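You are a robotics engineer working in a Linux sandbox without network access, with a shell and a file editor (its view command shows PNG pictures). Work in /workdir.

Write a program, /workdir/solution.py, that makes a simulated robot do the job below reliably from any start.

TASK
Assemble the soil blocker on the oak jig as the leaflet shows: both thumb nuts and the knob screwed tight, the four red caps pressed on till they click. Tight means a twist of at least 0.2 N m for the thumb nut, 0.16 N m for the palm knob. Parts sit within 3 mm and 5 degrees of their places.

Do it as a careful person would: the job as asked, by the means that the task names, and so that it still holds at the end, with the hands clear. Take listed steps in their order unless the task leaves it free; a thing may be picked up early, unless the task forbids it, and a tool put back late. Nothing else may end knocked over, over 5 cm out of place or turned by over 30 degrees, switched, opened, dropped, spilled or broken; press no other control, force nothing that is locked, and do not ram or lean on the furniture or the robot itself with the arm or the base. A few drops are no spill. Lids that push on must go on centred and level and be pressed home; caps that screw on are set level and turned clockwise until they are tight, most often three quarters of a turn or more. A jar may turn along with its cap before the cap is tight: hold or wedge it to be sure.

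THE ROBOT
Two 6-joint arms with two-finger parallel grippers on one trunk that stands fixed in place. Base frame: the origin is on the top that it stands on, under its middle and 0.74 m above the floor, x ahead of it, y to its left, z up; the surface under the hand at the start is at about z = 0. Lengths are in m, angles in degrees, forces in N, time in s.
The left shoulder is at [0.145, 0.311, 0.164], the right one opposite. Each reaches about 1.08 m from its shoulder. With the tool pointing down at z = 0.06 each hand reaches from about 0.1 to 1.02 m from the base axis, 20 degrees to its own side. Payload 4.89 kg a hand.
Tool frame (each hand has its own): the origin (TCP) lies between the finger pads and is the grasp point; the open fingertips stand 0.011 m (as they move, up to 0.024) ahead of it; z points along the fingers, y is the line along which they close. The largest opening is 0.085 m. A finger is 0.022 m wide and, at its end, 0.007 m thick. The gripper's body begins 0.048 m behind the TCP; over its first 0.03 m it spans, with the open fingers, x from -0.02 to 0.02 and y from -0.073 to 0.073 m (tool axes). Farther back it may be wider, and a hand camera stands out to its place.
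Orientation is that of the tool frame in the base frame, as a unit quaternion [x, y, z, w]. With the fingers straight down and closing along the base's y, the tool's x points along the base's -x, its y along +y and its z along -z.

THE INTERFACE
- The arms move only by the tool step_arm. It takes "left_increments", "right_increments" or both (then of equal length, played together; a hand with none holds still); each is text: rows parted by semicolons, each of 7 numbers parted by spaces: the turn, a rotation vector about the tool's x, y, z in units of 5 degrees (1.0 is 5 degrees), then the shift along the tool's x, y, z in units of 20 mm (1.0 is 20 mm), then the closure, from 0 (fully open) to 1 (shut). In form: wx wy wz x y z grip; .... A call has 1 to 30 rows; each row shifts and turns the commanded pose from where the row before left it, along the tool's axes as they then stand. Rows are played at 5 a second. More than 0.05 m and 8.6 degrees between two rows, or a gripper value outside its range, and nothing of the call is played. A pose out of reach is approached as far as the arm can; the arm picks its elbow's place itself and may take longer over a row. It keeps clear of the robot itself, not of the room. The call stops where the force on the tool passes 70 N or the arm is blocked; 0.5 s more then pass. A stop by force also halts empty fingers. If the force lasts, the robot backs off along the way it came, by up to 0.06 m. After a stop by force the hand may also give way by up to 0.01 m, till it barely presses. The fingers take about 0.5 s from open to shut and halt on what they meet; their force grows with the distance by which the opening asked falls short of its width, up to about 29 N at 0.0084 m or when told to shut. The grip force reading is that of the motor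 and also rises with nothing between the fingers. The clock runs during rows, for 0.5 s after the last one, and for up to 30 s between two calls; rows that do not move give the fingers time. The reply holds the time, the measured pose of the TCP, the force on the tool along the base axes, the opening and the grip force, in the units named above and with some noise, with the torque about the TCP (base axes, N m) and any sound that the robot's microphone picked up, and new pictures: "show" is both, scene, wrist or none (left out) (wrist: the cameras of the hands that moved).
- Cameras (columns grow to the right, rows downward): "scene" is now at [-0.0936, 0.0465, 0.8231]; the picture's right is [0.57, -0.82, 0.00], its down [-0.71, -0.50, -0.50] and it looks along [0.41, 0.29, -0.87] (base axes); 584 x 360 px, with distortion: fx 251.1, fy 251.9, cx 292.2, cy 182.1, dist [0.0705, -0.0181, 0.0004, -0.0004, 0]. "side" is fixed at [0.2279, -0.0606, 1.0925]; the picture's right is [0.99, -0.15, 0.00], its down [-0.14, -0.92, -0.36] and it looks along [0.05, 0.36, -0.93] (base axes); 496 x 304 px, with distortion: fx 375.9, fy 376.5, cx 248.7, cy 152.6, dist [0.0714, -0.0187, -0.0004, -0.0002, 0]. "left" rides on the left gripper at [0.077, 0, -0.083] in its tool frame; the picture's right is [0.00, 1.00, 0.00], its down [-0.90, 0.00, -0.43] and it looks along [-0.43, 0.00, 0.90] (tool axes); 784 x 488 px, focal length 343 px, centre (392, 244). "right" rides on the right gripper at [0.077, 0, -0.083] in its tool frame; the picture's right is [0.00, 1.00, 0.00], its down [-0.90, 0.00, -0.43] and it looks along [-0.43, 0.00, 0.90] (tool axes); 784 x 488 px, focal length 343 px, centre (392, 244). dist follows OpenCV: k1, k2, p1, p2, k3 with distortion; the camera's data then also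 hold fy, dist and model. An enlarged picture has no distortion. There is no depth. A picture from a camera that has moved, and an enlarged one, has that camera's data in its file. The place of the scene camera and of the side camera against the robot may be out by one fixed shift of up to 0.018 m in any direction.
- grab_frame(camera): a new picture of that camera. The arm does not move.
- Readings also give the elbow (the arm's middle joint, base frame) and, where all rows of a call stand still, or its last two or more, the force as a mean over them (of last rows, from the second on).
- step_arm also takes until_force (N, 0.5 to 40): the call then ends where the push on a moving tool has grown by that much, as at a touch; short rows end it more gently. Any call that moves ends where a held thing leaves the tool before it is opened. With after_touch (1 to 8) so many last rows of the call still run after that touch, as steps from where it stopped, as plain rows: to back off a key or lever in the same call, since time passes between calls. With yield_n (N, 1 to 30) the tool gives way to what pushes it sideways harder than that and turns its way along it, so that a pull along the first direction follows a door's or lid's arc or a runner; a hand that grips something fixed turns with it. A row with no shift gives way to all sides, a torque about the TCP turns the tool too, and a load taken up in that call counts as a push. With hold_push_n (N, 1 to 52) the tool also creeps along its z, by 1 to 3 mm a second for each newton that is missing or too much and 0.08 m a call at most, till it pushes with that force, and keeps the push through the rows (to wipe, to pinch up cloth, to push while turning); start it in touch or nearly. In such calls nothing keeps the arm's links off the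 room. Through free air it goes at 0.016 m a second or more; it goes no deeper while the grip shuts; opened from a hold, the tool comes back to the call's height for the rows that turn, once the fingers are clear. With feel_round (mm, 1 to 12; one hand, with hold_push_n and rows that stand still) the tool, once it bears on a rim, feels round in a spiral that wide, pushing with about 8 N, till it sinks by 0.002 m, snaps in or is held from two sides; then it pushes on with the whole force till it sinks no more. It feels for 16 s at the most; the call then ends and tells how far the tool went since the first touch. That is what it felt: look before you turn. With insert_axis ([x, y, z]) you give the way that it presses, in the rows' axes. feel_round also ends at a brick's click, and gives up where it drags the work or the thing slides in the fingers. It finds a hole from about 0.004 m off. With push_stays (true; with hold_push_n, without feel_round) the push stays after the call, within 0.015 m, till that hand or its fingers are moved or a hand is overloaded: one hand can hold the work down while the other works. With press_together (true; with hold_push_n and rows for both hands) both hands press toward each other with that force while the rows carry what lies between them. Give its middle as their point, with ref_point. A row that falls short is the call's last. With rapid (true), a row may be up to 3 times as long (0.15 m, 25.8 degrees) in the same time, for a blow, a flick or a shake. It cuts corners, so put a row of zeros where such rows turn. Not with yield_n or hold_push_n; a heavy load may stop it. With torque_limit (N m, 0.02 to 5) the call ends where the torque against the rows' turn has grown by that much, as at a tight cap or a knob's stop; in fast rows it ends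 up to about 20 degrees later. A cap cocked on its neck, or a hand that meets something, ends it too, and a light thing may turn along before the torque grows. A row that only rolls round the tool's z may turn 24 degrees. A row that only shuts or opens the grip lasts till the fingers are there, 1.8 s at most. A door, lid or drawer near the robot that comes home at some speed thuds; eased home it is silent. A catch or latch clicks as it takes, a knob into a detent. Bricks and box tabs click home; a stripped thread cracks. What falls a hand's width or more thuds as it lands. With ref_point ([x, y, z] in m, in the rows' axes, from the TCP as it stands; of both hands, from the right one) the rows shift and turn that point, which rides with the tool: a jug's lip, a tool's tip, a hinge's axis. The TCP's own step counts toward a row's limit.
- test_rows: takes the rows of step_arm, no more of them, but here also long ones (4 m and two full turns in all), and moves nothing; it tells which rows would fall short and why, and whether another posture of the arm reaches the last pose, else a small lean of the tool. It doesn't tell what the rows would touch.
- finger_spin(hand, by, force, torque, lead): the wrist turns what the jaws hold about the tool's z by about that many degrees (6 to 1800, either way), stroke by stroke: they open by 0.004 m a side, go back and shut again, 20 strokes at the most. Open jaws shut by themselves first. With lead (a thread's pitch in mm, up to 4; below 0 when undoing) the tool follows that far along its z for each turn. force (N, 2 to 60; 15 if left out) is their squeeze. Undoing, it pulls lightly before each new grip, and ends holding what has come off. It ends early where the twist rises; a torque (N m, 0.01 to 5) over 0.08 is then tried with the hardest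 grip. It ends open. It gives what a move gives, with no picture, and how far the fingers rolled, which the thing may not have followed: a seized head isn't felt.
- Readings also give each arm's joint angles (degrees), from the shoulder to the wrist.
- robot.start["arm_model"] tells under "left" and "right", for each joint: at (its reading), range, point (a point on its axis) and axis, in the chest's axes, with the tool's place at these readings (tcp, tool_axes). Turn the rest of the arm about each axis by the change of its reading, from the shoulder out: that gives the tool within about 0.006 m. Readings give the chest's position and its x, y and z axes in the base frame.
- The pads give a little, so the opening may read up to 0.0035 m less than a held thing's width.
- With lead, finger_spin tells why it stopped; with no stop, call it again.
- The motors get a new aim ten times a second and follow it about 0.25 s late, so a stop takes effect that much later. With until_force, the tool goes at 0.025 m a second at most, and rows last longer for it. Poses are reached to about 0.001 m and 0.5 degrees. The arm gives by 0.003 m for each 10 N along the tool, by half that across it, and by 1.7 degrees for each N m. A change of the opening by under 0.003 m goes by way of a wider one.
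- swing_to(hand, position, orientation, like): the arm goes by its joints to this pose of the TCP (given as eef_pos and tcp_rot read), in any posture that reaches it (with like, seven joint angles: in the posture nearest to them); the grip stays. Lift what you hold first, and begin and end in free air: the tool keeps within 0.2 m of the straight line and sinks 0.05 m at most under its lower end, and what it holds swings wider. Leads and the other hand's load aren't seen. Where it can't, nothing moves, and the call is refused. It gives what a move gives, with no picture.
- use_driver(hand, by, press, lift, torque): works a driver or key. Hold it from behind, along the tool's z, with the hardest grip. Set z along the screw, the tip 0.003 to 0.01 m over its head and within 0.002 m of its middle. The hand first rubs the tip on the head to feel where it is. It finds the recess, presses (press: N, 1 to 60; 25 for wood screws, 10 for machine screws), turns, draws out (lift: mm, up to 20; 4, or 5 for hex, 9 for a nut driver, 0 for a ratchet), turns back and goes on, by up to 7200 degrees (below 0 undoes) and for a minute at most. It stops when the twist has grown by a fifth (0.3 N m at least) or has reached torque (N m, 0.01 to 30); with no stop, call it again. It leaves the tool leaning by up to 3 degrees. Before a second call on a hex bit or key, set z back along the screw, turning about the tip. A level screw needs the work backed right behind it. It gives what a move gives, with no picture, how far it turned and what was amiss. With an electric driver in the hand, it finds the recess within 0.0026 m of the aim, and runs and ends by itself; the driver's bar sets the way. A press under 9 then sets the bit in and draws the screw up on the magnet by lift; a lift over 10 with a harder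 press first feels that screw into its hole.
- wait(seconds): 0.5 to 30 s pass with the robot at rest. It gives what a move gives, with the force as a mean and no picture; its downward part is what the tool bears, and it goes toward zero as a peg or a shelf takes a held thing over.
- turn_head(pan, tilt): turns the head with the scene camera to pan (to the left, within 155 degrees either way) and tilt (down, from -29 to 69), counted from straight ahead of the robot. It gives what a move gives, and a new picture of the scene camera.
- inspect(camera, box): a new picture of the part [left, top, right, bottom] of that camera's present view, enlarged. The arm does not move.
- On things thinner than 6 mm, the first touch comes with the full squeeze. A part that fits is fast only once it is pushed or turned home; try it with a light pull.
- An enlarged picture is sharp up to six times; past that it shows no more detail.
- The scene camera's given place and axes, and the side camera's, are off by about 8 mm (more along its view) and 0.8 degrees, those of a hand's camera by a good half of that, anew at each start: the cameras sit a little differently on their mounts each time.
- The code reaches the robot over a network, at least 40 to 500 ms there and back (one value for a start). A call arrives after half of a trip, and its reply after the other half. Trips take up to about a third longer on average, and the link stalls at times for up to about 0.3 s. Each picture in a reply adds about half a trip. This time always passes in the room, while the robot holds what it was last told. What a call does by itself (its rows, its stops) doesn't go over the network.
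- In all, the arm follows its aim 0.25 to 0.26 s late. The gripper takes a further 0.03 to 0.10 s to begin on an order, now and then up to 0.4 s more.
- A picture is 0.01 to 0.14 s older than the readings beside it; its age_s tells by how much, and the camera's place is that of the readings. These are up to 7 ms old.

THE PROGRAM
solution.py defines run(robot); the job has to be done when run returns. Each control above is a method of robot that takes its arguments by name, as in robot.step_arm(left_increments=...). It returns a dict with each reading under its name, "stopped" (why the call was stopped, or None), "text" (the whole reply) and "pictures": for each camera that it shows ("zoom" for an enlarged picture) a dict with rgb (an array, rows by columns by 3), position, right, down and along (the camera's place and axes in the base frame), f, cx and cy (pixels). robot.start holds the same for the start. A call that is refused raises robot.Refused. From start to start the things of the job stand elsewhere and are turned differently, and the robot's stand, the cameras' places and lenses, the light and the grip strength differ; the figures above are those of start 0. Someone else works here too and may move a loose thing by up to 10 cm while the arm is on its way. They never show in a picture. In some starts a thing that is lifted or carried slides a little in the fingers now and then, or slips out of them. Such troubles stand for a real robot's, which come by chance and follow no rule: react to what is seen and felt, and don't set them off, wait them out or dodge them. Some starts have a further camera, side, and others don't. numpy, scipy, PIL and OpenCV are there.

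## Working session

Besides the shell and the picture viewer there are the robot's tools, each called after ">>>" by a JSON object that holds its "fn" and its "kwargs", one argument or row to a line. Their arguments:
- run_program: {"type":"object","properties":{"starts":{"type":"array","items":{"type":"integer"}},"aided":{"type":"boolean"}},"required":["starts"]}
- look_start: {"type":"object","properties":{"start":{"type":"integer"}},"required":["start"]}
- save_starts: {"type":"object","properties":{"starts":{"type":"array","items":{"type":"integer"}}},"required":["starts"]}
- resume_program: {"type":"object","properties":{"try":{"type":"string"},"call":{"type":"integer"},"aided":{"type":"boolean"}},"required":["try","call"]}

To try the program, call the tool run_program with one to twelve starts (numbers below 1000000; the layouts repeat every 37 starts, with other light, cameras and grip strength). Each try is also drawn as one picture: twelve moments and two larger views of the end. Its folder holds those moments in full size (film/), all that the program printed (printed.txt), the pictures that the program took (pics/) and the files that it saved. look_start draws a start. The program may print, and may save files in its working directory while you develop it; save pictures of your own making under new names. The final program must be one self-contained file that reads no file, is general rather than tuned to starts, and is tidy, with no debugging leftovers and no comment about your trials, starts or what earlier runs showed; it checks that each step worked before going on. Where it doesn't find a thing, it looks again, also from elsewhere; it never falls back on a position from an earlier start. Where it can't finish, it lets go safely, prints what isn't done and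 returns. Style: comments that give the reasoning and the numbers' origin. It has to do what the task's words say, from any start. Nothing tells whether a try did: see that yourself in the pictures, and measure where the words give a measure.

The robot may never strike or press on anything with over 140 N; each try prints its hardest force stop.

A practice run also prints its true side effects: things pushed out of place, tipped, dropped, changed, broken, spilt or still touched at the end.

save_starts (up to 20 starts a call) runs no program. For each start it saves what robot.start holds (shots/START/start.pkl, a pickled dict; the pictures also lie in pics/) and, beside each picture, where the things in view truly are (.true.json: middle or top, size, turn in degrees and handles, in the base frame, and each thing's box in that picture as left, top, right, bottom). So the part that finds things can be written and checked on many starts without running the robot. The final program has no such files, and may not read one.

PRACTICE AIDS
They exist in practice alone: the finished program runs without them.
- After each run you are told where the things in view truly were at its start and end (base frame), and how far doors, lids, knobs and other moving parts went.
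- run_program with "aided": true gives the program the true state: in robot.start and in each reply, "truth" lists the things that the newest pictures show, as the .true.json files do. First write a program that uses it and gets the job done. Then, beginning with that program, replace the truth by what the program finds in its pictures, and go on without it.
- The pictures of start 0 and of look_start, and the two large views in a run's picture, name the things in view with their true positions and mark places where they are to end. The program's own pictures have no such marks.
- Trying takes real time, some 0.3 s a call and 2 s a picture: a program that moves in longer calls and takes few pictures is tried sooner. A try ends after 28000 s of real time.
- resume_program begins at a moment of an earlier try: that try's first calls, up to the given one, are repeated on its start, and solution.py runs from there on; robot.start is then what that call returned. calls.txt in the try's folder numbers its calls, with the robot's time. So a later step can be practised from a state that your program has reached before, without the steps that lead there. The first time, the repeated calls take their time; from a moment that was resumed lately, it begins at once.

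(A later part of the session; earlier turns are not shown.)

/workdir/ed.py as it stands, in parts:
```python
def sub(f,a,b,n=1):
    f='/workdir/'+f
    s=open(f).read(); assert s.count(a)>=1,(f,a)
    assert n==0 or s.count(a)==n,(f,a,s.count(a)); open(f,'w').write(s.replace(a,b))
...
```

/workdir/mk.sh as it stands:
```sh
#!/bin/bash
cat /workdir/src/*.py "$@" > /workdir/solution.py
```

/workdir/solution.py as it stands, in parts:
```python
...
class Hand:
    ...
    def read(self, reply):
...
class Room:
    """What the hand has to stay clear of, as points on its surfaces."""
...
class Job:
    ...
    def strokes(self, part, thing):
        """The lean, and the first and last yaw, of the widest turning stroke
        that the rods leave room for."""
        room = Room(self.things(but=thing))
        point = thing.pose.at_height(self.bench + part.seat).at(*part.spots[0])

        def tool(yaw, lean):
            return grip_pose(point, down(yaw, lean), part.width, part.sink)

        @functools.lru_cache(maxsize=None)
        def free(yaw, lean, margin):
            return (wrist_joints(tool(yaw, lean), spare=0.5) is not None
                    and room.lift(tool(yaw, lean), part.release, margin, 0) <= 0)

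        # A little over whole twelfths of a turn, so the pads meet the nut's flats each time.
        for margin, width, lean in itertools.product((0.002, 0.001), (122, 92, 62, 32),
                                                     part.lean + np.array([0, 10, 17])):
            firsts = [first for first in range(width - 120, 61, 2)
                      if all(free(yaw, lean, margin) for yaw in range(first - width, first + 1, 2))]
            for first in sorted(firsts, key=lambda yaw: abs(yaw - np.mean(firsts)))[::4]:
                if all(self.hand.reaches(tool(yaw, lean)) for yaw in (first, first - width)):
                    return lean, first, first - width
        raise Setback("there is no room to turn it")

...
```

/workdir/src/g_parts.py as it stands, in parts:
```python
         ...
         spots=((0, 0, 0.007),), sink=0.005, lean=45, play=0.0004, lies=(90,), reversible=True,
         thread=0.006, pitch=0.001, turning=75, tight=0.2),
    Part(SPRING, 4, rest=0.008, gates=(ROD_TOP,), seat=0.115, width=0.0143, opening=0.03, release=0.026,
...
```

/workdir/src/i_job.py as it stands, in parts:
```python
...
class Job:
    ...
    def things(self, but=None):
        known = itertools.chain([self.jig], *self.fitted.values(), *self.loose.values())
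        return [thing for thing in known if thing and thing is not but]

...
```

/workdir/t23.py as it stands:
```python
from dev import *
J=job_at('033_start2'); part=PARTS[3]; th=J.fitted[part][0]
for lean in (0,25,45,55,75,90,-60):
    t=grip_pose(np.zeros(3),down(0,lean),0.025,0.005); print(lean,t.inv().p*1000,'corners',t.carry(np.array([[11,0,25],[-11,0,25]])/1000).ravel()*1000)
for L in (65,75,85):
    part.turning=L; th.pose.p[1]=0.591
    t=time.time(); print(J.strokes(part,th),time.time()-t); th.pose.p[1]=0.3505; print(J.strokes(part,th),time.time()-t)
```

```bash
cd /workdir && sed -n 290,530p src/i_job.py; cat dev.py res.py lg.sh ed.py
```

```text
        """Carry the held part to its seat and lower it till it rests there."""
        hand = self.hand
        resting = seat.p[2] + part.thread
        gates = [self.bench + gate + 0.004 for gate in part.gates]
        length = part.shape.size / 2 if part.shape.period == 180 else 0.0
        twin, _ = choose_seat(part, hand.load.pose, [seat], self.things(), self.bench, hand.reaches)
        if twin is None:
            raise Setback("the hand cannot bring it to its seat")
        self.travel(twin.at_height(gates[0] + SAG) @ hand.load.pose.inv())
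        for nudge in NUDGES:
            if not self.still_held(grip):
                raise Setback("it has slid in the fingers")
            held = hand.load.pose
            aim = twin.shifted(np.r_[nudge, 0] * MM)
            for gate, below in zip(gates, gates[1:] + [resting - 0.006]):
                hand.settle(aim.at_height(gate) @ held.inv(), part.play, held.p, length)
                touched = hand.lower_to((aim.at_height(below) @ held.inv()).p[2], force=4,
                                        step=0.0015 if part.thread else 0.003)
                if touched:
                    break
            # What is caught at a gate stops at least 4 mm too high.
            low = hand.pose.at(*held.p)[2] < min(resting + 0.004, (resting + gates[-1] - 0.004) / 2)
            if touched and low or part.shape is CAP and hand.clicked:
                return Thing(part.shape, (hand.pose @ held).at_height(resting))
            hand.move(hand.aim.shifted((gates[0] + 0.006 - hand.pose.at(*held.p)[2]) * UP), step=0.01)
        raise Setback("it does not go onto its seat")

    # ---- the assembly

    def measure(self, shape, pose, slack, but=None):
        """The pose of something on the jig, seen from above it; None if it is not there."""
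        thing = Thing(shape, pose)
        over = vantage(self.jig.pose.at(0, 0, 0.12), 0.26, *SIDES[0])
        for stand in [over] + [vantage(thing.middle, 0.2 + shape.size / 3, *side) for side in SIDES[:3]]:
            if np.linalg.norm(stand.p - self.hand.aim.p) < 0.001 or self.stand_to_look(stand):
                among = [] if shape is ROD else self.things(but)
                found, quality = fit(shape, pose, [self.hand.look_at(thing.corners)], slack, among=among)
                if quality > SEEN:
                    return found
        return None

    def remeasure(self, thing):
        """Follow a fitted part's play on the jig. False if it cannot be seen there."""
        level = Pose(thing.pose.p, spin(thing.pose.yaw))
        pose = self.measure(thing.shape, level, (2, 2, 0.3, 0, 0, 2), but=thing)
        thing.pose = pose.at_height(level.p[2]) if pose else level
        return pose is not None

    def rod(self, k):
        """Where the tip of the k-th rod is; the rods have 1 to 2 mm of play."""
        ejector = self.fitted[PARTS[1]][k]
        pose = self.measure(ROD, ejector.pose, (2, 2, 0.3, 0, 0, 0))
        if pose:
            ejector.pose = Pose([*pose.p[:2], ejector.pose.p[2]], ejector.pose.R)
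        return ejector.pose.p

    def seat(self, part, k):
        """Where the k-th part of this kind belongs, measured on what it goes onto."""
        shape, height = part.shape, self.bench + part.seat
        if shape is MOULD:
            return self.jig.pose.at_height(height)
        if shape in (SPRING, CAP):
            return Pose(self.rod(k)).at_height(height)
        if shape is PRESS_BAR:
            tips = np.array([self.rod(i) for i in range(4)])
            along = CELLS @ tips
            return Pose(tips.mean(0), spin(np.arctan2(along[1], along[0]))).at_height(height)
        base = self.fitted[PARTS[5 if shape is KNOB else 0]][0]
        self.remeasure(base)
        frame = Pose(base.pose.p, spin(self.jig.pose.yaw + wrap(base.pose.yaw - self.jig.pose.yaw, np.pi)))
        along = {EJECTOR: CELLS, NUT: (STUD, -STUD)}.get(shape, (0,))[k] * MM
        return Pose(frame.at(along, 0, 0), frame.R).at_height(height)

    def fit_part(self, part, k):
        """Bring the k-th part of this kind onto its seat and let go of it."""
        hand = self.hand
        seat = self.seat(part, k)
        grip = self.take(part, seat)
        hand.clicked = False
        thing = self.insert(part, grip, seat)
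        if part.shape is CAP and not hand.clicked:
            hand.feel(-0.008 * UP, force=12, step=0.001)  # the fingers hold it up to 17 N
        self.fitted[part].append(thing)
        self.leave(part)

    def press_home(self, cap):
        """Press on a cap with the shut fingertips till it clicks or is all the way down."""
        hand = self.hand
        hand.shut()
        top = cap.pose.at(0, 0, 0.015)
        tool = Pose(top + fingertip(0) * UP, down(0))
        tool = next((t for t in (grip_pose(top, down(yaw, lean), 0, 0) for lean in (0, 15, 30) for yaw in (-90, 0))
                     if wrist_joints(t) is not None), tool)
        self.travel(tool.shifted(0.02 * UP))
        hand.lower_to(tool.p[2] - 0.008, force=25, step=0.002)
        home = hand.clicked or hand.pose.p[2] < tool.p[2] + 0.0015
        hand.move(hand.aim.shifted(0.03 * UP), step=0.012)
        if not home:
            raise Setback("it does not click")

    def strokes(self, part, thing):
        """The lean, and the first and last yaw, of the widest turning stroke
        that the rods leave room for."""
        room = Room([other for other in self.things(but=thing)])
        point = thing.pose.at_height(self.bench + part.seat).at(*part.spots[0])

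        def tool(yaw, lean):
            return grip_pose(point, down(yaw, lean), part.width, part.sink)

        for margin, lean in itertools.product((0.002, 0.001), (part.turning, part.turning + 10)):
            yaws = np.arange(-90, 61, 3)
            free = [wrist_joints(tool(yaw, lean), spare=0.5) is not None
                    and room.lift(tool(yaw, lean), part.release, margin, 0) <= 0 for yaw in yaws]
            arcs = [yaws[list(run)] for clear, run in itertools.groupby(range(len(yaws)), free.__getitem__) if clear]
            arc = list(max(arcs, key=len, default=[]))
            for end in (0, -1):
                while arc and not self.hand.reaches(tool(arc[end], lean)):
                    del arc[end]
            # The nut has eight flats, and only they give the pads enough hold:
            # a stroke of over 45 degrees always meets a pair.
            if arc and arc[-1] - arc[0] > 47:
                return lean, arc[-1], arc[0]
        raise Setback("there is no room to turn it")

    def tighten(self, part, thing):
        """Screw the part down stroke by stroke, till the wrist feels that it is tight."""
        hand = self.hand
        lean, first, last = self.strokes(part, thing)
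        centre, seat = thing.pose.p.copy(), self.bench + part.seat
        ajar = 1 - part.release / FULL_OPEN

        def tool(yaw):
            point = centre + part.spots[0] - part.pitch * (first - yaw) / 360 * UP
            return grip_pose(point, down(yaw, lean), part.width, part.sink)

        def arc(end, step, closure):
            start = angles(hand.aim.R)[0]
            yaws = np.linspace(start, end, int(np.ceil(abs(end - start) / step)) + 1)[1:]
            return [(tool(yaw), closure) for yaw in yaws]

        def twist():
            return hand.moment[2] + np.cross(hand.pose.p - centre, hand.force)[2]

        def recentre():
            # The stud's push on the pads shows where the true axis is: the arm gives 0.15 mm a newton.
            normal = hand.pose.R[:, 1]
            centre[:2] += 0.00007 * (hand.force @ normal) * normal[:2]

        hand.open_to(part.release)
        middle = tool((first + last) / 2)
        self.travel(middle.shifted((part.sink + 0.02) * UP))
        if hand.lower_to(middle.p[2], force=5):
            hand.move(hand.aim.shifted(0.03 * UP), step=0.012)
            raise Setback("the fingers did not get round it")
        peaks, tight = [0.0], False
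        while not tight and len(peaks) < (part.thread / part.pitch + 4) * 360 / (first - last) + 8:
            hand.play([(hand.aim, ajar)] + arc(first, 8, ajar))
            hand.shut()
            if abs(hand.width - part.width) > 0.004:
                break
            recentre()
            running = peaks[-1] < 0.6 * part.tight
            if running and hand.play(arc(last, 7, 1.0), still=2, torque_limit=0.8 * part.tight):
                twists = [twist()]
            else:  # once it rises the twist is read at rest, every 3 degrees
                twists = [0.0]
                for row in arc(last, 3, 1.0):
                    hand.play([row], still=2)
                    twists.append(twist())
                    if twists[-1] > 1.5 * part.tight:
                        break
            peaks.append(max(twists))
            # Half as much again as is asked, or, where the pads slip before
            # that, well over it in three strokes running.
            tight = min(peaks[-2:]) > 1.4 * part.tight or min(peaks[-4:]) > 1.15 * part.tight
            recentre()
            centre[2] = max(seat, centre[2] - part.pitch * (first - angles(hand.aim.R)[0]) / 360)
        self.leave(part)
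        thing.pose = Pose(centre, thing.pose.R)
        if not tight:
            raise Setback("it does not get tight")

    def step(self, part, k):
        """One part, from its stand to fast on the blocker."""
        hand, fitted = self.hand, self.fitted[part]
        if len(fitted) == k:
            self.fit_part(part, k)
        thing = fitted[k]
        if part.shape is EJECTOR:
            there = self.measure(ROD, thing.pose, (2, 2, 0.3, 0, 0, 0))
        else:
            there = self.remeasure(thing)
        if not there:
            self.last_seen = fitted.pop().middle
            raise Setback("it is not on its seat")
        if part.thread:
            self.tighten(part, thing)
        if part.shape is CAP and not hand.clicked:
            self.press_home(thing)

    def recover(self, part):
        """Put down what the hand still holds after a setback."""
        try:
            if self.hand.load:
                self.set_down(part, self.spare_seats(part, [0]))
        except Dropped:
            self.last_seen = self.hand.pose.p

    def assemble(self):
        self.survey()
        for part in PARTS:
            for k in range(self.done[part], part.count):
                for tries_left in reversed(range(8)):
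                    try:
                        self.step(part, k)
                        break
                    except Dropped:
                        self.last_seen = self.hand.pose.p
                        self.hand.open_to(FULL_OPEN)
                        print(f"{part.shape.name} {k + 1}: it slipped from the fingers")
                    except Setback as setback:
                        print(f"{part.shape.name} {k + 1}: {setback}")
                        self.recover(part)
                    if not tries_left:
                        raise Setback("too many tries have failed")
                self.done[part] += 1


def run(robot):
    job = Job(robot)
    try:
        job.assemble()
    except (Setback, robot.Refused) as reason:
        print(f"stopped: {reason}")
    hand = job.hand
    hand.move(hand.aim.at_height(max(hand.aim.p[2], 0.34)))
    for part in PARTS:
        if job.done[part] < part.count:
            print(f"not done: {part.count - job.done[part]} x {part.shape.name}")
import glob,pickle,json,time,os,sys
for _f in sorted(glob.glob('/workdir/src/*.py')):
    exec(compile(open(_f).read(),_f,'exec'))
np.set_printoptions(suppress=True,precision=2,linewidth=170)
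def truth(s):
    T={}
    for f in glob.glob(f'/workdir/shots/{s}/pics/*.true.json'):
        for t in json.load(open(f))['things']: T[(t['name'],tuple(t['centre']))]=t
    return list(T.values())
def tile(ims,cols,out='/workdir/v/m1.png',w=None):
    ims=[np.clip(i,0,255).astype(np.uint8) for i in ims]
    ims=[np.dstack([i]*3) if i.ndim==2 else i for i in ims]
    if w: ims=[cv2.resize(i,(w,i.shape[0]*w//i.shape[1]),interpolation=cv2.INTER_AREA) for i in ims]
    H=max(i.shape[0] for i in ims);W=max(i.shape[1] for i in ims)
    M=np.zeros((-(-len(ims)//cols)*H,cols*W,3),np.uint8)
    for k,i in enumerate(ims):
        r,c=divmod(k,cols);M[r*H:r*H+i.shape[0],c*W:c*W+i.shape[1]]=i
    cv2.imwrite(out,M[...,::-1])
M0=np.r_[np.radians([0.435,-0.09,-0.28]),np.array([3.75,-0.67,3.27])/1000]
def draw(v,items,k=2,fingers_too=False):
    im=cv2.resize(v.rgb,None,fx=k,fy=k,interpolation=cv2.INTER_CUBIC)
    def dots(P,col):
        for q in v.project(P):
            if abs(q).max()<5000: cv2.circle(im,tuple(np.round(((q+.5)*k-.5)*8).astype(int)),12*k,col,-1,cv2.LINE_AA,3)
    for shape,pose in items:
        P=pose.carry(shape.edges_from(pose.inv().carry(v.p))[0]); dots(P[v.shows(P)],(0,255,255))
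    if fingers_too:
        for f in v.fingers:
            q=v.project(v.tool.carry(f.hull.points)); q=q[abs(q).max(1)<1e4]
            if len(q)>2: cv2.polylines(im,[cv2.convexHull((q*k).astype(np.int32))],True,(255,0,255),k)
    return im
def fmt(p): return f'{p.p*1000} yaw {np.degrees(p.yaw):.1f} tilt {p.tilt:.1f}'
def load(run): return pickle.load(open(f'/workdir/runs/{run}/D.pkl','rb'))
def survey(s):
    D=load(f'009_start{s}'); m=pickle.load(open(f'/workdir/runs/009_start{s}/mount.pkl','rb'))
    m=m[0] if isinstance(m,tuple) else m
    return [View(p,0.085,m) for p in D]
def crop(v,P,r,items=(),size=200):
    c=v.project(P); k=size/(2*r*v.f/v.depth(P))
    M=np.array([[k,0,size/2-k*c[0]],[0,k,size/2-k*c[1]]])
    im=cv2.warpAffine(v.rgb,M,(size,size),flags=cv2.INTER_CUBIC)
    for shape,pose in items:
        Q=pose.carry(shape.edges_from(pose.inv().carry(v.p))[0]); Q=Q[v.shows(Q)]
        for q in v.project(Q)@M[:,:2].T+M[:,2]:
            if abs(q).max()<4000: cv2.circle(im,tuple(np.round(q*8).astype(int)),7,(0,255,255),-1,cv2.LINE_AA,3)
    return im
def stream(path):
    out=[]
    with open(path,'rb') as f:
        while True:
            try: out.append(pickle.load(f))
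            except (EOFError,pickle.UnpicklingError): return out
SHAPES={s.name:s for s in (JIG,MOULD,EJECTOR,ROD,GUIDE_BAR,PRESS_BAR,NUT,SPRING,CAP,KNOB)}
class Run:
    def __init__(s,name):
        d=glob.glob(f'/workdir/runs/{name}*')[0]; s.dir=d
        s.raw=stream(d+'/views.pkl'); s.fits=stream(d+'/fits.pkl'); s.mount=s.raw[-1]['mount']; s.c={}
    def view(s,n):
        if n not in s.c:
            p=dict(s.raw[n]); p['rgb']=cv2.imdecode(p['png'],1); s.c[n]=View(p,p['opening'],s.mount)
        return s.c[n]
    def fits_of(s,n): return [f for f in s.fits if f['views'][-1]==n]
    def show(s,ns,cols=2,w=None,k=1):
        ims=[]
        for n in ns:
            F=s.fits_of(n); f=max(F,key=lambda f:np.nan_to_num(f['q'])) if F else None
            im=draw(s.view(n),[(SHAPES[f['shape']],Pose(*f['end']))] if f else [],k=k)
            cv2.putText(im,f"v{n} {f['who'] if f else ''} {f['q'] if f else 0:.2f}",(5,20),0,0.6,(255,255,0),2); ims.append(im)
        tile(ims,cols,w=w)
class FakeHand:
    def reaches(s,*a): return True
def job_at(run,call=None):
    S=stream(glob.glob(f'/workdir/runs/{run}*')[0]+'/states.pkl')
    d=S[-1] if call is None else [s for s in S if s['calls']==call][0]
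    s=Job.__new__(Job); s.hand=FakeHand()
    s.bench, s.jig, s.spare, s.last_seen = d['bench'], Thing(JIG, Pose(*d['jig'])), d['spare'], d['last_seen']
    s.loose={p:[Thing(p.shape, Pose(*q)) for q in d['loose'][i]] for i,p in enumerate(PARTS)}
    s.fitted={p:[Thing(p.shape, Pose(*q)) for q in d['fitted'][i]] for i,p in enumerate(PARTS)}
    s.done={p:d['done'][i] for i,p in enumerate(PARTS)}
    return s
def heading(tool):
    x,y,_=tool.at(0,0,-0.242)-ARM_BASE
    return np.degrees(np.arctan2(y, x) + np.arcsin(0.134 / max(np.hypot(x, y), 0.134)))
"""res.py RUN CALL [extra files]: build solution.py to resume at that call"""
import sys,pickle,base64,glob,subprocess
d=glob.glob(f'/workdir/runs/{sys.argv[1]}*')[0]; S=[]
with open(d+'/states.pkl','rb') as f:
    while True:
        try: S.append(pickle.load(f))
        except EOFError: break
print(d,[s['calls'] for s in S])
s=[s for s in S if s['calls']==int(sys.argv[2])][0]
open('/workdir/resume_state.py','w').write(f"RESUME = {base64.b64encode(pickle.dumps(s))!r}\n")
subprocess.run(['/workdir/mk.sh','/workdir/trace.py','/workdir/resume_state.py',*sys.argv[3:]])
#!/bin/bash
# lg.sh RUN FROMCALL TOCALL
awk -v a=${2:-0} -v b=${3:-99999} '{match($0,/c[0-9]+\]/); c=substr($0,RSTART+1,RLENGTH-2)+0; if(c>=a&&c<=b) print}' /workdir/runs/$1*/log.txt | sed -E 's/ stopped in row ([0-9]+) \(left hand\): the (force|torque).*/ \2@\1/; s/ +/ /g' | cut -c1-${W:-170}
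def sub(f,a,b,n=1):
    f='/workdir/'+f
    s=open(f).read(); assert s.count(a)>=1,(f,a)
    assert n==0 or s.count(a)==n,(f,a,s.count(a)); open(f,'w').write(s.replace(a,b))
def between(f,a,b,new):
    """replace from the start of a up to (not including) b"""
    f='/workdir/'+f
    s=open(f).read(); i=s.index(a); j=s.index(b,i+1) if b else len(s); open(f,'w').write(s[:i]+new+s[j:])
```

```bash
cd /workdir && python - <<'E'
from ed import *
sub('src/i_job.py',"room = Room([other for other in self.things(but=thing)])","room = Room(self.things(but=thing))")
sub('src/g_parts.py',"turning=75","turning=80")
E
./mk.sh trace.py && python -c "
import ast;ast.parse(open('solution.py').read())" && python t23.py 2>&1 | tail -12; nproc; free -g; df -h /workdir | tail -1
```

```text
25 [-7.49  0.   21.22] corners [-18.36   0.     4.39   1.58   0.    -4.91]
45 [-7.46  0.   21.56] corners [-15.49   0.    10.62   0.07   0.    -4.93]
55 [-8.77  0.   19.56] corners [-15.8    0.    13.08  -3.18   0.    -4.94]
75 [-9.01  0.   13.22] corners [-16.56   0.    16.28 -10.86   0.    -4.98]
90 [-6.   0.  14.1] corners [-10.9   0.   17.  -10.9   0.   -5. ]
-60 [ 9.2   0.   18.21] corners [ 4.98  0.   -4.95 15.98  0.   14.1 ]
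(75, np.int64(24), np.int64(-24)) 1.6796743869781494
(65, np.int64(18), np.int64(-90)) 3.4000747203826904
(75, np.int64(24), np.int64(-24)) 8.391164064407349
(75, np.int64(21), np.int64(-90)) 11.114206552505493
(85, np.int64(24), np.int64(-30)) 1.3491668701171875
(85, np.int64(30), np.int64(-90)) 4.240885496139526
2
               total        used        free      shared  buff/cache   available
Mem:               3           0           3           0           0           3
Swap:              0           0           0
/dev/vda        252G  2.9G   79G   4% /
```

>>> {"fn": "run_program", "kwargs": {
  "starts": [0,1,2,3,4,5],
  "aided": true
}}

```text
start 0: the program ran to its end; ended at 1719 s after 862 calls; force stops 0; side effects: none; picture: runs/036_start0/film.png
truly, at the start (base frame, m): four-cell mould middle [0.494, 0.533, 0.053], turned -89.0 degrees; guide bar middle [0.354, 0.464, 0.019], turned -85.0 degrees; press bar middle [0.414, 0.468, 0.025], turned -85.0 degrees; ejector middle [0.529, 0.319, 0.077], turned -100.0 degrees; spring middle [0.328, 0.198, 0.041], turned 81.0 degrees; ejector middle [0.608, 0.305, 0.077], turned -100.0 degrees; spring middle [0.318, 0.135, 0.041], turned 81.0 degrees; ejector middle [0.515, 0.24, 0.077], turned -100.0 degrees; spring middle [0.384, 0.189, 0.041], turned 81.0 degrees; ejector middle [0.594, 0.226, 0.077], turned -100.0 degrees; spring middle [0.374, 0.126, 0.041], turned 81.0 degrees; push cap middle [0.215, 0.216, 0.016], turned 81.0 degrees; push cap middle [0.205, 0.152, 0.016], turned 81.0 degrees; push cap middle [0.271, 0.207, 0.016], turned 81.0 degrees; push cap middle [0.261, 0.143, 0.016], turned 81.0 degrees; thumb nut middle [0.159, 0.224, 0.015], turned 81.0 degrees
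truly, at the end (base frame, m): four-cell mould middle [0.263, 0.471, 0.073], turned -91.0 degrees; guide bar middle [0.264, 0.472, 0.11], turned -91.0 degrees; press bar middle [0.264, 0.471, 0.191], turned -91.0 degrees; ejector middle [0.264, 0.496, 0.129], turned -90.0 degrees; spring middle [0.264, 0.394, 0.148], turned 60.0 degrees; ejector middle [0.264, 0.394, 0.129], turned 179.0 degrees; spring middle [0.263, 0.548, 0.148], turned 85.0 degrees; ejector middle [0.264, 0.547, 0.129], turned -90.0 degrees; spring middle [0.263, 0.445, 0.147], turned 81.0 degrees; ejector middle [0.264, 0.445, 0.129], turned 180.0 degrees; spring middle [0.263, 0.496, 0.147], turned 82.0 degrees; push cap middle [0.264, 0.496, 0.199], turned 51.0 degrees; push cap middle [0.264, 0.547, 0.199], turned 80.0 degrees; push cap middle [0.263, 0.394, 0.199], turned 81.0 degrees; push cap middle [0.264, 0.445, 0.199], turned 111.0 degrees; thumb nut middle [0.262, 0.351, 0.122], turned 47.0 degrees

start 1: the program ran to its end; ended at 2450 s after 1319 calls; force stops 0; side effects: none; picture: runs/036_start1/film.png
truly, at the start (base frame, m): four-cell mould middle [0.511, 0.509, 0.053], turned -95.0 degrees; guide bar middle [0.371, 0.505, 0.019], turned -88.0 degrees; press bar middle [0.431, 0.507, 0.025], turned -88.0 degrees; ejector middle [0.469, 0.303, 0.077], turned -85.0 degrees; spring middle [0.33, 0.191, 0.041], turned 89.0 degrees; ejector middle [0.548, 0.311, 0.077], turned -85.0 degrees; spring middle [0.329, 0.127, 0.041], turned 89.0 degrees; ejector middle [0.476, 0.223, 0.077], turned -85.0 degrees; spring middle [0.387, 0.19, 0.041], turned 89.0 degrees; ejector middle [0.556, 0.231, 0.077], turned -85.0 degrees; spring middle [0.386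, 0.126, 0.041], turned 89.0 degrees; push cap middle [0.216, 0.192, 0.016], turned 89.0 degrees; push cap middle [0.215, 0.128, 0.016], turned 89.0 degrees; push cap middle [0.273, 0.192, 0.016], turned 89.0 degrees; push cap middle [0.272, 0.128, 0.016], turned 89.0 degrees; thumb nut middle [0.159, 0.193, 0.015], turned 89.0 degrees
truly, at the end (base frame, m): four-cell mould middle [0.263, 0.469, 0.073], turned -91.0 degrees; guide bar middle [0.264, 0.47, 0.11], turned -91.0 degrees; press bar middle [0.265, 0.469, 0.191], turned -91.0 degrees; ejector middle [0.265, 0.546, 0.129], turned -90.0 degrees; spring middle [0.264, 0.546, 0.148], turned 96.0 degrees; ejector middle [0.263, 0.443, 0.129], turned -89.0 degrees; ejector middle [0.264, 0.495, 0.129], turned -91.0 degrees; spring middle [0.264, 0.392, 0.148], turned 60.0 degrees; ejector middle [0.264, 0.392, 0.129], turned -91.0 degrees; spring middle [0.263, 0.442, 0.148], turned 29.0 degrees; push cap middle [0.264, 0.495, 0.199], turned 39.0 degrees; push cap middle [0.265, 0.546, 0.199], turned 89.0 degrees; push cap middle [0.263, 0.443, 0.199], turned 137.0 degrees; push cap middle [0.264, 0.392, 0.199], turned 77.0 degrees; thumb nut middle [0.262, 0.349, 0.122], turned 54.0 degrees; thumb nut middle [0.265, 0.589, 0.122], turned 53.0 degrees

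start 2: the program ran to its end; ended at 1964 s after 1031 calls; force stops 0; side effects: none; picture: runs/036_start2/film.png
truly, at the start (base frame, m): four-cell mould middle [0.515, 0.513, 0.053], turned -95.0 degrees; guide bar middle [0.37, 0.515, 0.019], turned -96.0 degrees; press bar middle [0.43, 0.508, 0.025], turned -96.0 degrees; ejector middle [0.492, 0.311, 0.077], turned -90.0 degrees; spring middle [0.334, 0.176, 0.041], turned 71.0 degrees; ejector middle [0.572, 0.31, 0.077], turned -90.0 degrees; spring middle [0.313, 0.116, 0.041], turned 71.0 degrees; ejector middle [0.491, 0.231, 0.077], turned -90.0 degrees; spring middle [0.387, 0.157, 0.041], turned 71.0 degrees; ejector middle [0.571, 0.23, 0.077], turned -90.0 degrees; spring middle [0.367, 0.097, 0.041], turned 71.0 degrees; push cap middle [0.226, 0.213, 0.016], turned 71.0 degrees; push cap middle [0.205, 0.153, 0.016], turned 71.0 degrees; push cap middle [0.28, 0.195, 0.016], turned 71.0 degrees; push cap middle [0.259, 0.134, 0.016], turned 71.0 degrees; thumb nut middle [0.172, 0.232, 0.015], turned 71.0 degrees
truly, at the end (base frame, m): four-cell mould middle [0.263, 0.469, 0.073], turned -91.0 degrees; guide bar middle [0.264, 0.47, 0.11], turned -91.0 degrees; press bar middle [0.263, 0.47, 0.191], turned -89.0 degrees; ejector middle [0.264, 0.547, 0.129], turned -91.0 degrees; spring middle [0.263, 0.444, 0.147], turned 12.0 degrees; ejector middle [0.263, 0.444, 0.129], turned -90.0 degrees; spring middle [0.262, 0.393, 0.147], turned 54.0 degrees; ejector middle [0.264, 0.496, 0.129], turned -91.0 degrees; spring middle [0.262, 0.547, 0.147], turned 88.0 degrees; ejector middle [0.263, 0.393, 0.129], turned -91.0 degrees; spring middle [0.264, 0.496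, 0.148], turned 71.0 degrees; push cap middle [0.263, 0.393, 0.199], turned 71.0 degrees; push cap middle [0.263, 0.444, 0.199], turned 2.0 degrees; push cap middle [0.264, 0.547, 0.199], turned 70.0 degrees; push cap middle [0.264, 0.496, 0.199], turned 11.0 degrees; thumb nut middle [0.261, 0.349, 0.122], turned 34.0 degrees

start 3: the program ran to its end; ended at 1639 s after 857 calls; force stops 0; side effects: none; picture: runs/036_start3/film.png
truly, at the start (base frame, m): four-cell mould middle [0.53, 0.526, 0.053], turned -106.0 degrees; guide bar middle [0.365, 0.478, 0.019], turned -88.0 degrees; press bar middle [0.425, 0.48, 0.025], turned -88.0 degrees; ejector middle [0.469, 0.312, 0.077], turned -94.0 degrees; spring middle [0.308, 0.233, 0.041], turned 100.0 degrees; ejector middle [0.549, 0.306, 0.077], turned -94.0 degrees; spring middle [0.319, 0.17, 0.041], turned 100.0 degrees; ejector middle [0.463, 0.232, 0.077], turned -94.0 degrees; spring middle [0.364, 0.242, 0.041], turned 100.0 degrees; ejector middle [0.543, 0.226, 0.077], turned -94.0 degrees; spring middle [0.375, 0.179, 0.041], turned 100.0 degrees; push cap middle [0.196, 0.213, 0.016], turned 100.0 degrees; push cap middle [0.207, 0.15, 0.016], turned 100.0 degrees; push cap middle [0.252, 0.223, 0.016], turned 100.0 degrees; push cap middle [0.263, 0.16, 0.016], turned 100.0 degrees; thumb nut middle [0.139, 0.204, 0.015], turned 100.0 degrees
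truly, at the end (base frame, m): four-cell mould middle [0.263, 0.47, 0.073], turned -91.0 degrees; guide bar middle [0.263, 0.47, 0.11], turned -91.0 degrees; press bar middle [0.263, 0.47, 0.191], turned -90.0 degrees; ejector middle [0.263, 0.547, 0.129], turned -91.0 degrees; spring middle [0.264, 0.393, 0.148], turned 87.0 degrees; ejector middle [0.262, 0.495, 0.129], turned -90.0 degrees; spring middle [0.262, 0.496, 0.147], turned 41.0 degrees; ejector middle [0.262, 0.445, 0.129], turned -90.0 degrees; spring middle [0.262, 0.444, 0.147], turned 102.0 degrees; ejector middle [0.263, 0.393, 0.129], turned -91.0 degrees; spring middle [0.262, 0.548, 0.147], turned 101.0 degrees; push cap middle [0.263, 0.547, 0.199], turned 80.0 degrees; push cap middle [0.262, 0.495, 0.199], turned 70.0 degrees; push cap middle [0.263, 0.393, 0.199], turned 100.0 degrees; push cap middle [0.262, 0.445, 0.199], turned 140.0 degrees; thumb nut middle [0.262, 0.35, 0.122], turned 55.0 degrees

start 4: the program ran to its end; ended at 1524 s after 849 calls; force stops 0; side effects: none; picture: runs/036_start4/film.png
truly, at the start (base frame, m): four-cell mould middle [0.55, 0.504, 0.053], turned -91.0 degrees; guide bar middle [0.392, 0.53, 0.019], turned -81.0 degrees; press bar middle [0.452, 0.539, 0.025], turned -81.0 degrees; ejector middle [0.477, 0.314, 0.077], turned -90.0 degrees; spring middle [0.28, 0.202, 0.041], turned 112.0 degrees; ejector middle [0.557, 0.315, 0.077], turned -90.0 degrees; spring middle [0.303, 0.143, 0.041], turned 112.0 degrees; ejector middle [0.478, 0.234, 0.077], turned -90.0 degrees; spring middle [0.333, 0.223, 0.041], turned 112.0 degrees; ejector middle [0.558, 0.235, 0.077], turned -90.0 degrees; spring middle [0.356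, 0.164, 0.041], turned 112.0 degrees; push cap middle [0.174, 0.16, 0.016], turned 112.0 degrees; push cap middle [0.198, 0.101, 0.016], turned 112.0 degrees; push cap middle [0.227, 0.181, 0.016], turned 112.0 degrees; push cap middle [0.25, 0.122, 0.016], turned 112.0 degrees; thumb nut middle [0.121, 0.139, 0.015], turned 112.0 degrees
truly, at the end (base frame, m): four-cell mould middle [0.263, 0.471, 0.073], turned -91.0 degrees; guide bar middle [0.263, 0.471, 0.11], turned -90.0 degrees; press bar middle [0.263, 0.472, 0.191], turned -90.0 degrees; ejector middle [0.262, 0.548, 0.129], turned -91.0 degrees; spring middle [0.263, 0.394, 0.148], turned 90.0 degrees; ejector middle [0.264, 0.497, 0.129], turned 0.0 degrees; spring middle [0.261, 0.548, 0.148], turned 120.0 degrees; ejector middle [0.262, 0.446, 0.129], turned -90.0 degrees; spring middle [0.264, 0.496, 0.147], turned 110.0 degrees; ejector middle [0.263, 0.394, 0.129], turned -91.0 degrees; spring middle [0.262, 0.445, 0.148], turned 113.0 degrees; push cap middle [0.262, 0.548, 0.199], turned 51.0 degrees; push cap middle [0.264, 0.497, 0.199], turned 82.0 degrees; push cap middle [0.262, 0.446, 0.199], turned 153.0 degrees; push cap middle [0.263, 0.394, 0.199], turned 111.0 degrees; thumb nut middle [0.261, 0.351, 0.122], turned 79.0 degrees

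start 5: the program ran to its end; ended at 1463 s after 526 calls; force stops 0; side effects: none; picture: runs/036_start5/film.png
truly, at the start (base frame, m): four-cell mould middle [0.522, 0.524, 0.053], turned -94.0 degrees; guide bar middle [0.375, 0.502, 0.019], turned -96.0 degrees; press bar middle [0.435, 0.495, 0.025], turned -96.0 degrees; ejector middle [0.501, 0.32, 0.077], turned -92.0 degrees; spring middle [0.297, 0.233, 0.041], turned 80.0 degrees; ejector middle [0.581, 0.318, 0.077], turned -92.0 degrees; spring middle [0.285, 0.17, 0.041], turned 80.0 degrees; ejector middle [0.499, 0.24, 0.077], turned -92.0 degrees; spring middle [0.353, 0.222, 0.041], turned 80.0 degrees; ejector middle [0.579, 0.238, 0.077], turned -92.0 degrees; spring middle [0.342, 0.159, 0.041], turned 80.0 degrees; push cap middle [0.185, 0.253, 0.016], turned 80.0 degrees; push cap middle [0.173, 0.19, 0.016], turned 80.0 degrees; push cap middle [0.241, 0.243, 0.016], turned 80.0 degrees; push cap middle [0.229, 0.18, 0.016], turned 80.0 degrees; thumb nut middle [0.129, 0.263, 0.015], turned 80.0 degrees
truly, at the end (base frame, m): four-cell mould middle [0.263, 0.471, 0.073], turned -90.0 degrees; guide bar middle [0.375, 0.502, 0.019], turned -96.0 degrees; press bar middle [0.435, 0.495, 0.025], turned -96.0 degrees; ejector middle [0.263, 0.546, 0.129], turned -90.0 degrees; spring middle [0.297, 0.233, 0.041], turned 80.0 degrees; ejector middle [0.263, 0.495, 0.129], turned 180.0 degrees; spring middle [0.285, 0.17, 0.041], turned 80.0 degrees; ejector middle [0.52, 0.517, 0.021], turned 160.0 degrees; spring middle [0.353, 0.222, 0.041], turned 80.0 degrees; ejector middle [0.264, 0.444, 0.129], turned 180.0 degrees; spring middle [0.342, 0.159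, 0.041], turned 80.0 degrees; push cap middle [0.185, 0.253, 0.016], turned 80.0 degrees; push cap middle [0.173, 0.19, 0.016], turned 80.0 degrees; push cap middle [0.241, 0.243, 0.016], turned 80.0 degrees; push cap middle [0.229, 0.18, 0.016], turned 80.0 degrees; thumb nut middle [0.129, 0.263, 0.015], turned 80.0 degrees
mould 1: it has slid in the fingers
mould 1: it slipped from the fingers
ejector 3: it slipped from the fingers
ejector 4: it was not found
ejector 4: it was not found
ejector 4: it was not found
ejector 4: it was not found
ejector 4: it was not found
ejector 4: it was not found
ejector 4: it was not found
ejector 4: it was not found
stopped: too many tries have failed
not done: 1 x ejector
not done: 1 x guide bar
not done: 2 x thumb nut
not done: 4 x spring
not done: 1 x press bar
not done: 4 x cap
not done: 1 x knob
```

```bash
cd /workdir && for s in 0 1 2 3 4 5; do echo "== $s"; cat runs/036_start$s/printed.txt | head -20; grep -E ' ! |search|set_down|press_home|end cpu' runs/036_start$s/log.txt | cut -c1-150 | head -24; done; ls runs/036_start0
```

```text
== 0
[  1719 c862] end cpu 188.777489945
== 1
[  2047 c1142] search cap
[  2450 c1319] end cpu 216.521724127
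== 2
[  1964 c1031] end cpu 187.653035992
== 3
[  1639 c857] end cpu 191.654714088
== 4
[  1524 c849] end cpu 179.401847446
== 5
mould 1: it has slid in the fingers
mould 1: it slipped from the fingers
ejector 3: it slipped from the fingers
ejector 4: it was not found
ejector 4: it was not found
ejector 4: it was not found
ejector 4: it was not found
ejector 4: it was not found
ejector 4: it was not found
ejector 4: it was not found
ejector 4: it was not found
stopped: too many tries have failed
not done: 1 x ejector
not done: 1 x guide bar
not done: 2 x thumb nut
not done: 4 x spring
not done: 1 x press bar
not done: 4 x cap
not done: 1 x knob
[   103 c39]  ! insert Setback('it has slid in the fingers')
[   103 c39]  ! step Setback('it has slid in the fingers')
[   103 c39] set_down mould
[   118 c44] search mould
[   210 c77]  ! pick Dropped()
[   210 c77]  ! step Dropped()
[   212 c78] search mould
[   439 c185]  ! insert Dropped()
[   439 c185]  ! step Dropped()
[   446 c189] search ejector
[   622 c252] search ejector
[   744 c296] set_down ejector
[   760 c300] search ejector
[   862 c336]  ! step Setback('it was not found')
[   899 c339] search ejector
[   943 c363]  ! step Setback('it was not found')
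[   979 c366] search ejector
[  1024 c390]  ! step Setback('it was not found')
[  1060 c393] search ejector
[  1106 c417]  ! step Setback('it was not found')
[  1142 c420] search ejector
[  1187 c444]  ! step Setback('it was not found')
[  1224 c447] search ejector
[  1268 c471]  ! step Setback('it was not found')
calls.txt
film
film.png
fits.pkl
log.txt
pics
printed.txt
solution.py
states.pkl
views.pkl
```

View /workdir/runs/036_start0/film.png

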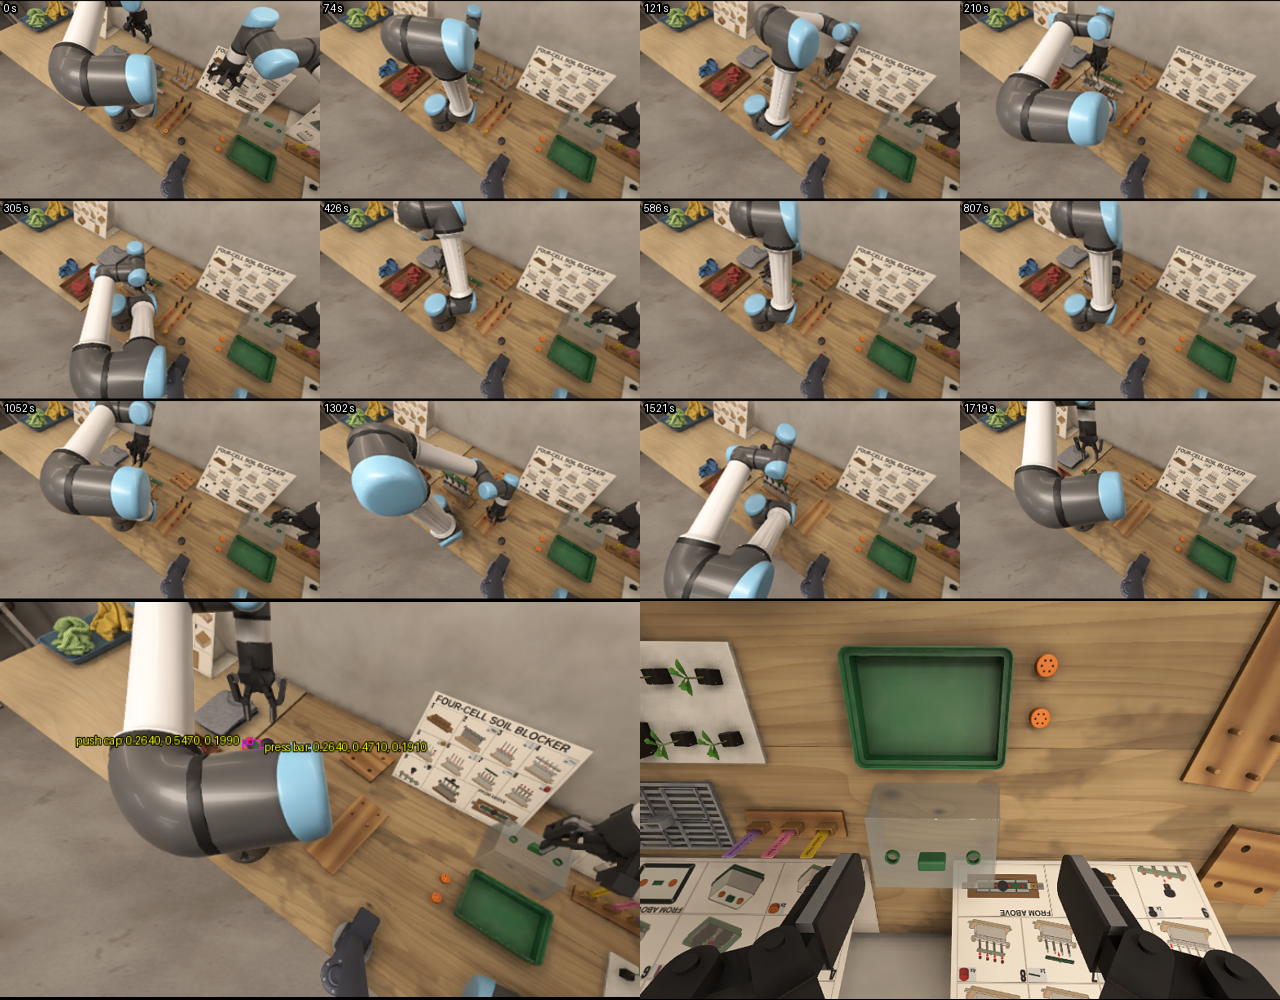

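```bash
cd /workdir && for s in 0 1 2 3 4; do echo "== $s"; grep -E '\] (step |tighten|end )' runs/036_start$s/log.txt | awk '{gsub(/[\[\]]/," "); printf "%s:%s/%s ", $4=="cpu"?"end":($3=="tighten"?"T":substr($4,1,3)), $1, $2} END{print ""}'; done; grep -A14 'tighten' runs/036_start0/log.txt | grep -vE 'fit|test:|step:' | cut -c1-220 | head -60; ls -la --time-style=full-iso runs/036_start*/log.txt runs/036_start*/solution.py | awk '{print $7,$9}'
```

```text
== 0
mou:36/c19 eje:105/c41 eje:145/c63 eje:185/c86 eje:224/c109 gui:261/c131 thu:315/c161 T:356/c184 thu:732/c362 T:778/c390 spr:1044/c494 spr:1096/c524 spr:1144/c552 spr:1192/c583 pre:1236/c612 cap:1281/c642 cap:1325/c671 cap:1371/c705 cap:1414/c736 kno:1452/c762 T:1502/c795 end:1719/c862 
== 1
mou:37/c19 eje:113/c47 eje:150/c68 eje:189/c90 eje:228/c113 gui:269/c138 thu:336/c177 T:384/c204 thu:1120/c615 T:1187/c656 spr:1680/c910 spr:1732/c939 spr:1781/c971 spr:1834/c1005 pre:1882/c1034 cap:1934/c1065 cap:1981/c1095 cap:2029/c1128 cap:2141/c1198 kno:2187/c1228 T:2230/c1252 end:2450/c1319 
== 2
mou:36/c19 eje:110/c45 eje:146/c66 eje:184/c87 eje:227/c113 gui:264/c134 thu:311/c157 T:354/c182 thu:788/c399 T:836/c429 spr:1241/c627 spr:1296/c657 spr:1350/c693 spr:1400/c725 pre:1453/c759 cap:1503/c794 cap:1545/c821 cap:1607/c866 cap:1655/c901 kno:1702/c935 T:1745/c962 end:1964/c1031 
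== 3
mou:35/c19 eje:105/c45 eje:144/c69 eje:184/c93 eje:223/c119 gui:261/c141 thu:311/c170 T:353/c195 thu:671/c350 T:721/c384 spr:995/c501 spr:1044/c531 spr:1095/c563 spr:1137/c587 pre:1183/c618 cap:1228/c646 cap:1266/c674 cap:1307/c707 cap:1351/c739 kno:1384/c763 T:1426/c789 end:1639/c857 
== 4
mou:33/c19 eje:100/c43 eje:133/c64 eje:170/c91 eje:205/c114 gui:239/c136 thu:289/c166 T:327/c189 thu:618/c334 T:661/c362 spr:892/c453 spr:937/c483 spr:978/c514 spr:1018/c543 pre:1061/c576 cap:1108/c613 cap:1156/c651 cap:1200/c689 cap:1241/c723 kno:1280/c754 T:1319/c781 end:1524/c849 
[   356 c184] tighten thumb nut
[   356 c184] strokes thumb nut
[   356 c190]   -> (80, np.int64(24), np.int64(-27))
[   378 c197]    stroke 1 0.02/24.0 f [-0.3 -0.2  4.5] open -0.02 c [263.3 590.4 121.6]
[   432 c221]    stroke 9 -0.01/23.8 f [ 1.2 -3.1  0.3] open 0.01 c [262.9 589.8 120.5]
[   487 c245]    stroke 17 -0.02/24.0 f [-0.2 -0.9  0.2] open 0.02 c [262.7 589.8 119.3]
[   542 c269]    stroke 25 -0.04/23.8 f [0.1 0.9 0.4] open -0.02 c [262.6 589.8 118.2]
[   596 c293]    stroke 33 -0.02/24.0 f [-0.6 -0.3  0.3] open 0.03 c [262.7 589.8 117.1]
[   649 c317]    stroke 41 -0.04/24.0 f [-0.1  0.4  0.4] open -0.03 c [262.6 589.7 115.9]
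[   710 c346]    stroke 49 -0.21/24.2! 0.06/24.2 0.13/24.2 0.21/24.2 0.15/24.2 0.33/24.2 f [2.2 1.9 0.3] open -0.02 c [262.6 590.2 115.7]
[   732 c362]   -> 0.21/25.0 0.25/25.6 0.14/25.6 0.16/25.6 0.07/25.6 0.04/25.6 0.05/25.6 -0.06/25.2 -0.03/24.7 -0.03/24.1 -0.11/23.8 0.12/23.7 0.34/23.9[262.7 590.2 115.7] y-0.0 t0.0 true [159. 225.  15.] foot 8 y81.0 t0
[   732 c362] step thumb nut 1
--
[   778 c390] tighten thumb nut
[   778 c390] strokes thumb nut
[   778 c396]   -> (80, np.int64(27), np.int64(-90))
[   805 c403]    stroke 1 -0.02/24.1 f [1.8 3.  0.9] open 0.05 c [261.7 349.7 121.4]
[   887 c427]    stroke 9 0.03/23.9 f [2.1 3.1 5.2] open -0.03 c [262.  349.6 118.8]
[   968 c451]    stroke 17 -0.04/23.9 f [0.1 0.1 0.6] open 0.01 c [262.1 349.8 116.2]
[  1017 c475]    stroke 20 -0.13/25.4! 0.07/25.4 0.11/25.4 0.12/25.4 0.05/25.4 0.03/25.4 -0.08/25.4 -0.12/24.4 -0.07/23.8 0.12/23.8 0.23/23.8 0.23/23.7 0.19/24.0 0.29/24.0 0.29/24.0 0.36/24.0 f [-2.7  0.9  0.4] open 0.00
[  1044 c494]   -> 0.21/24.1 0.16/24.5 0.17/25.0 0.26/25.5 0.26/25.5 0.19/25.7 0.16/25.7 0.12/25.7 0.10/25.7 0.03/25.7 0.01/25.7 -0.00/25.1 -0.02/24.6 -0.09/24.3 -0.07/24.0 0.32/24.0[261.9 349.6 115.7] y0.5 t0.0 true [26
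[  1044 c494] step spring 0
[  1062 c507] pick spring
[  1070 c512]   held True slid [-0.4  0.1  0. ] turn [-0.2  0.  -0.4]
--
[  1502 c795] tighten knob
[  1502 c795] strokes knob
[  1502 c797]   -> (25, np.int64(39), np.int64(-90))
[  1525 c804]    stroke 1 0.07/41.0 f [0.1 0.6 3.5] open -0.02 c [264.1 470.3 198. ]
[  1616 c828]    stroke 9 0.01/41.3 f [ 0.4 -0.1  0.1] open -0.02 c [264.2 470.4 194.4]
[  1708 c855]    stroke 17 0.04/41.2! 0.03/41.2 0.21/41.2 0.24/41.2 f [0.2 0.3 0.2] open 0.04 c [264.3 470.4 190.9]
[  1717 c861]   -> 0.10/41.1 0.23/41.1 0.28/41.1[264.3 470.4 190.9] y0.0 t0.0 
[  1719 c862] end cpu 188.777489945
22:04:55.677331315 runs/036_start0/log.txt
21:19:38.016213190 runs/036_start0/solution.py
22:22:57.461368598 runs/036_start1/log.txt
21:19:59.126166153 runs/036_start1/solution.py
22:11:18.553344510 runs/036_start2/log.txt
21:19:38.673671493 runs/036_start2/solution.py
22:02:44.773326803 runs/036_start3/log.txt
21:19:38.827145048 runs/036_start3/solution.py
22:00:03.513321245 runs/036_start4/log.txt
21:19:38.540145586 runs/036_start4/solution.py
22:51:28.229427558 runs/036_start5/log.txt
21:20:00.369232499 runs/036_start5/solution.py
```

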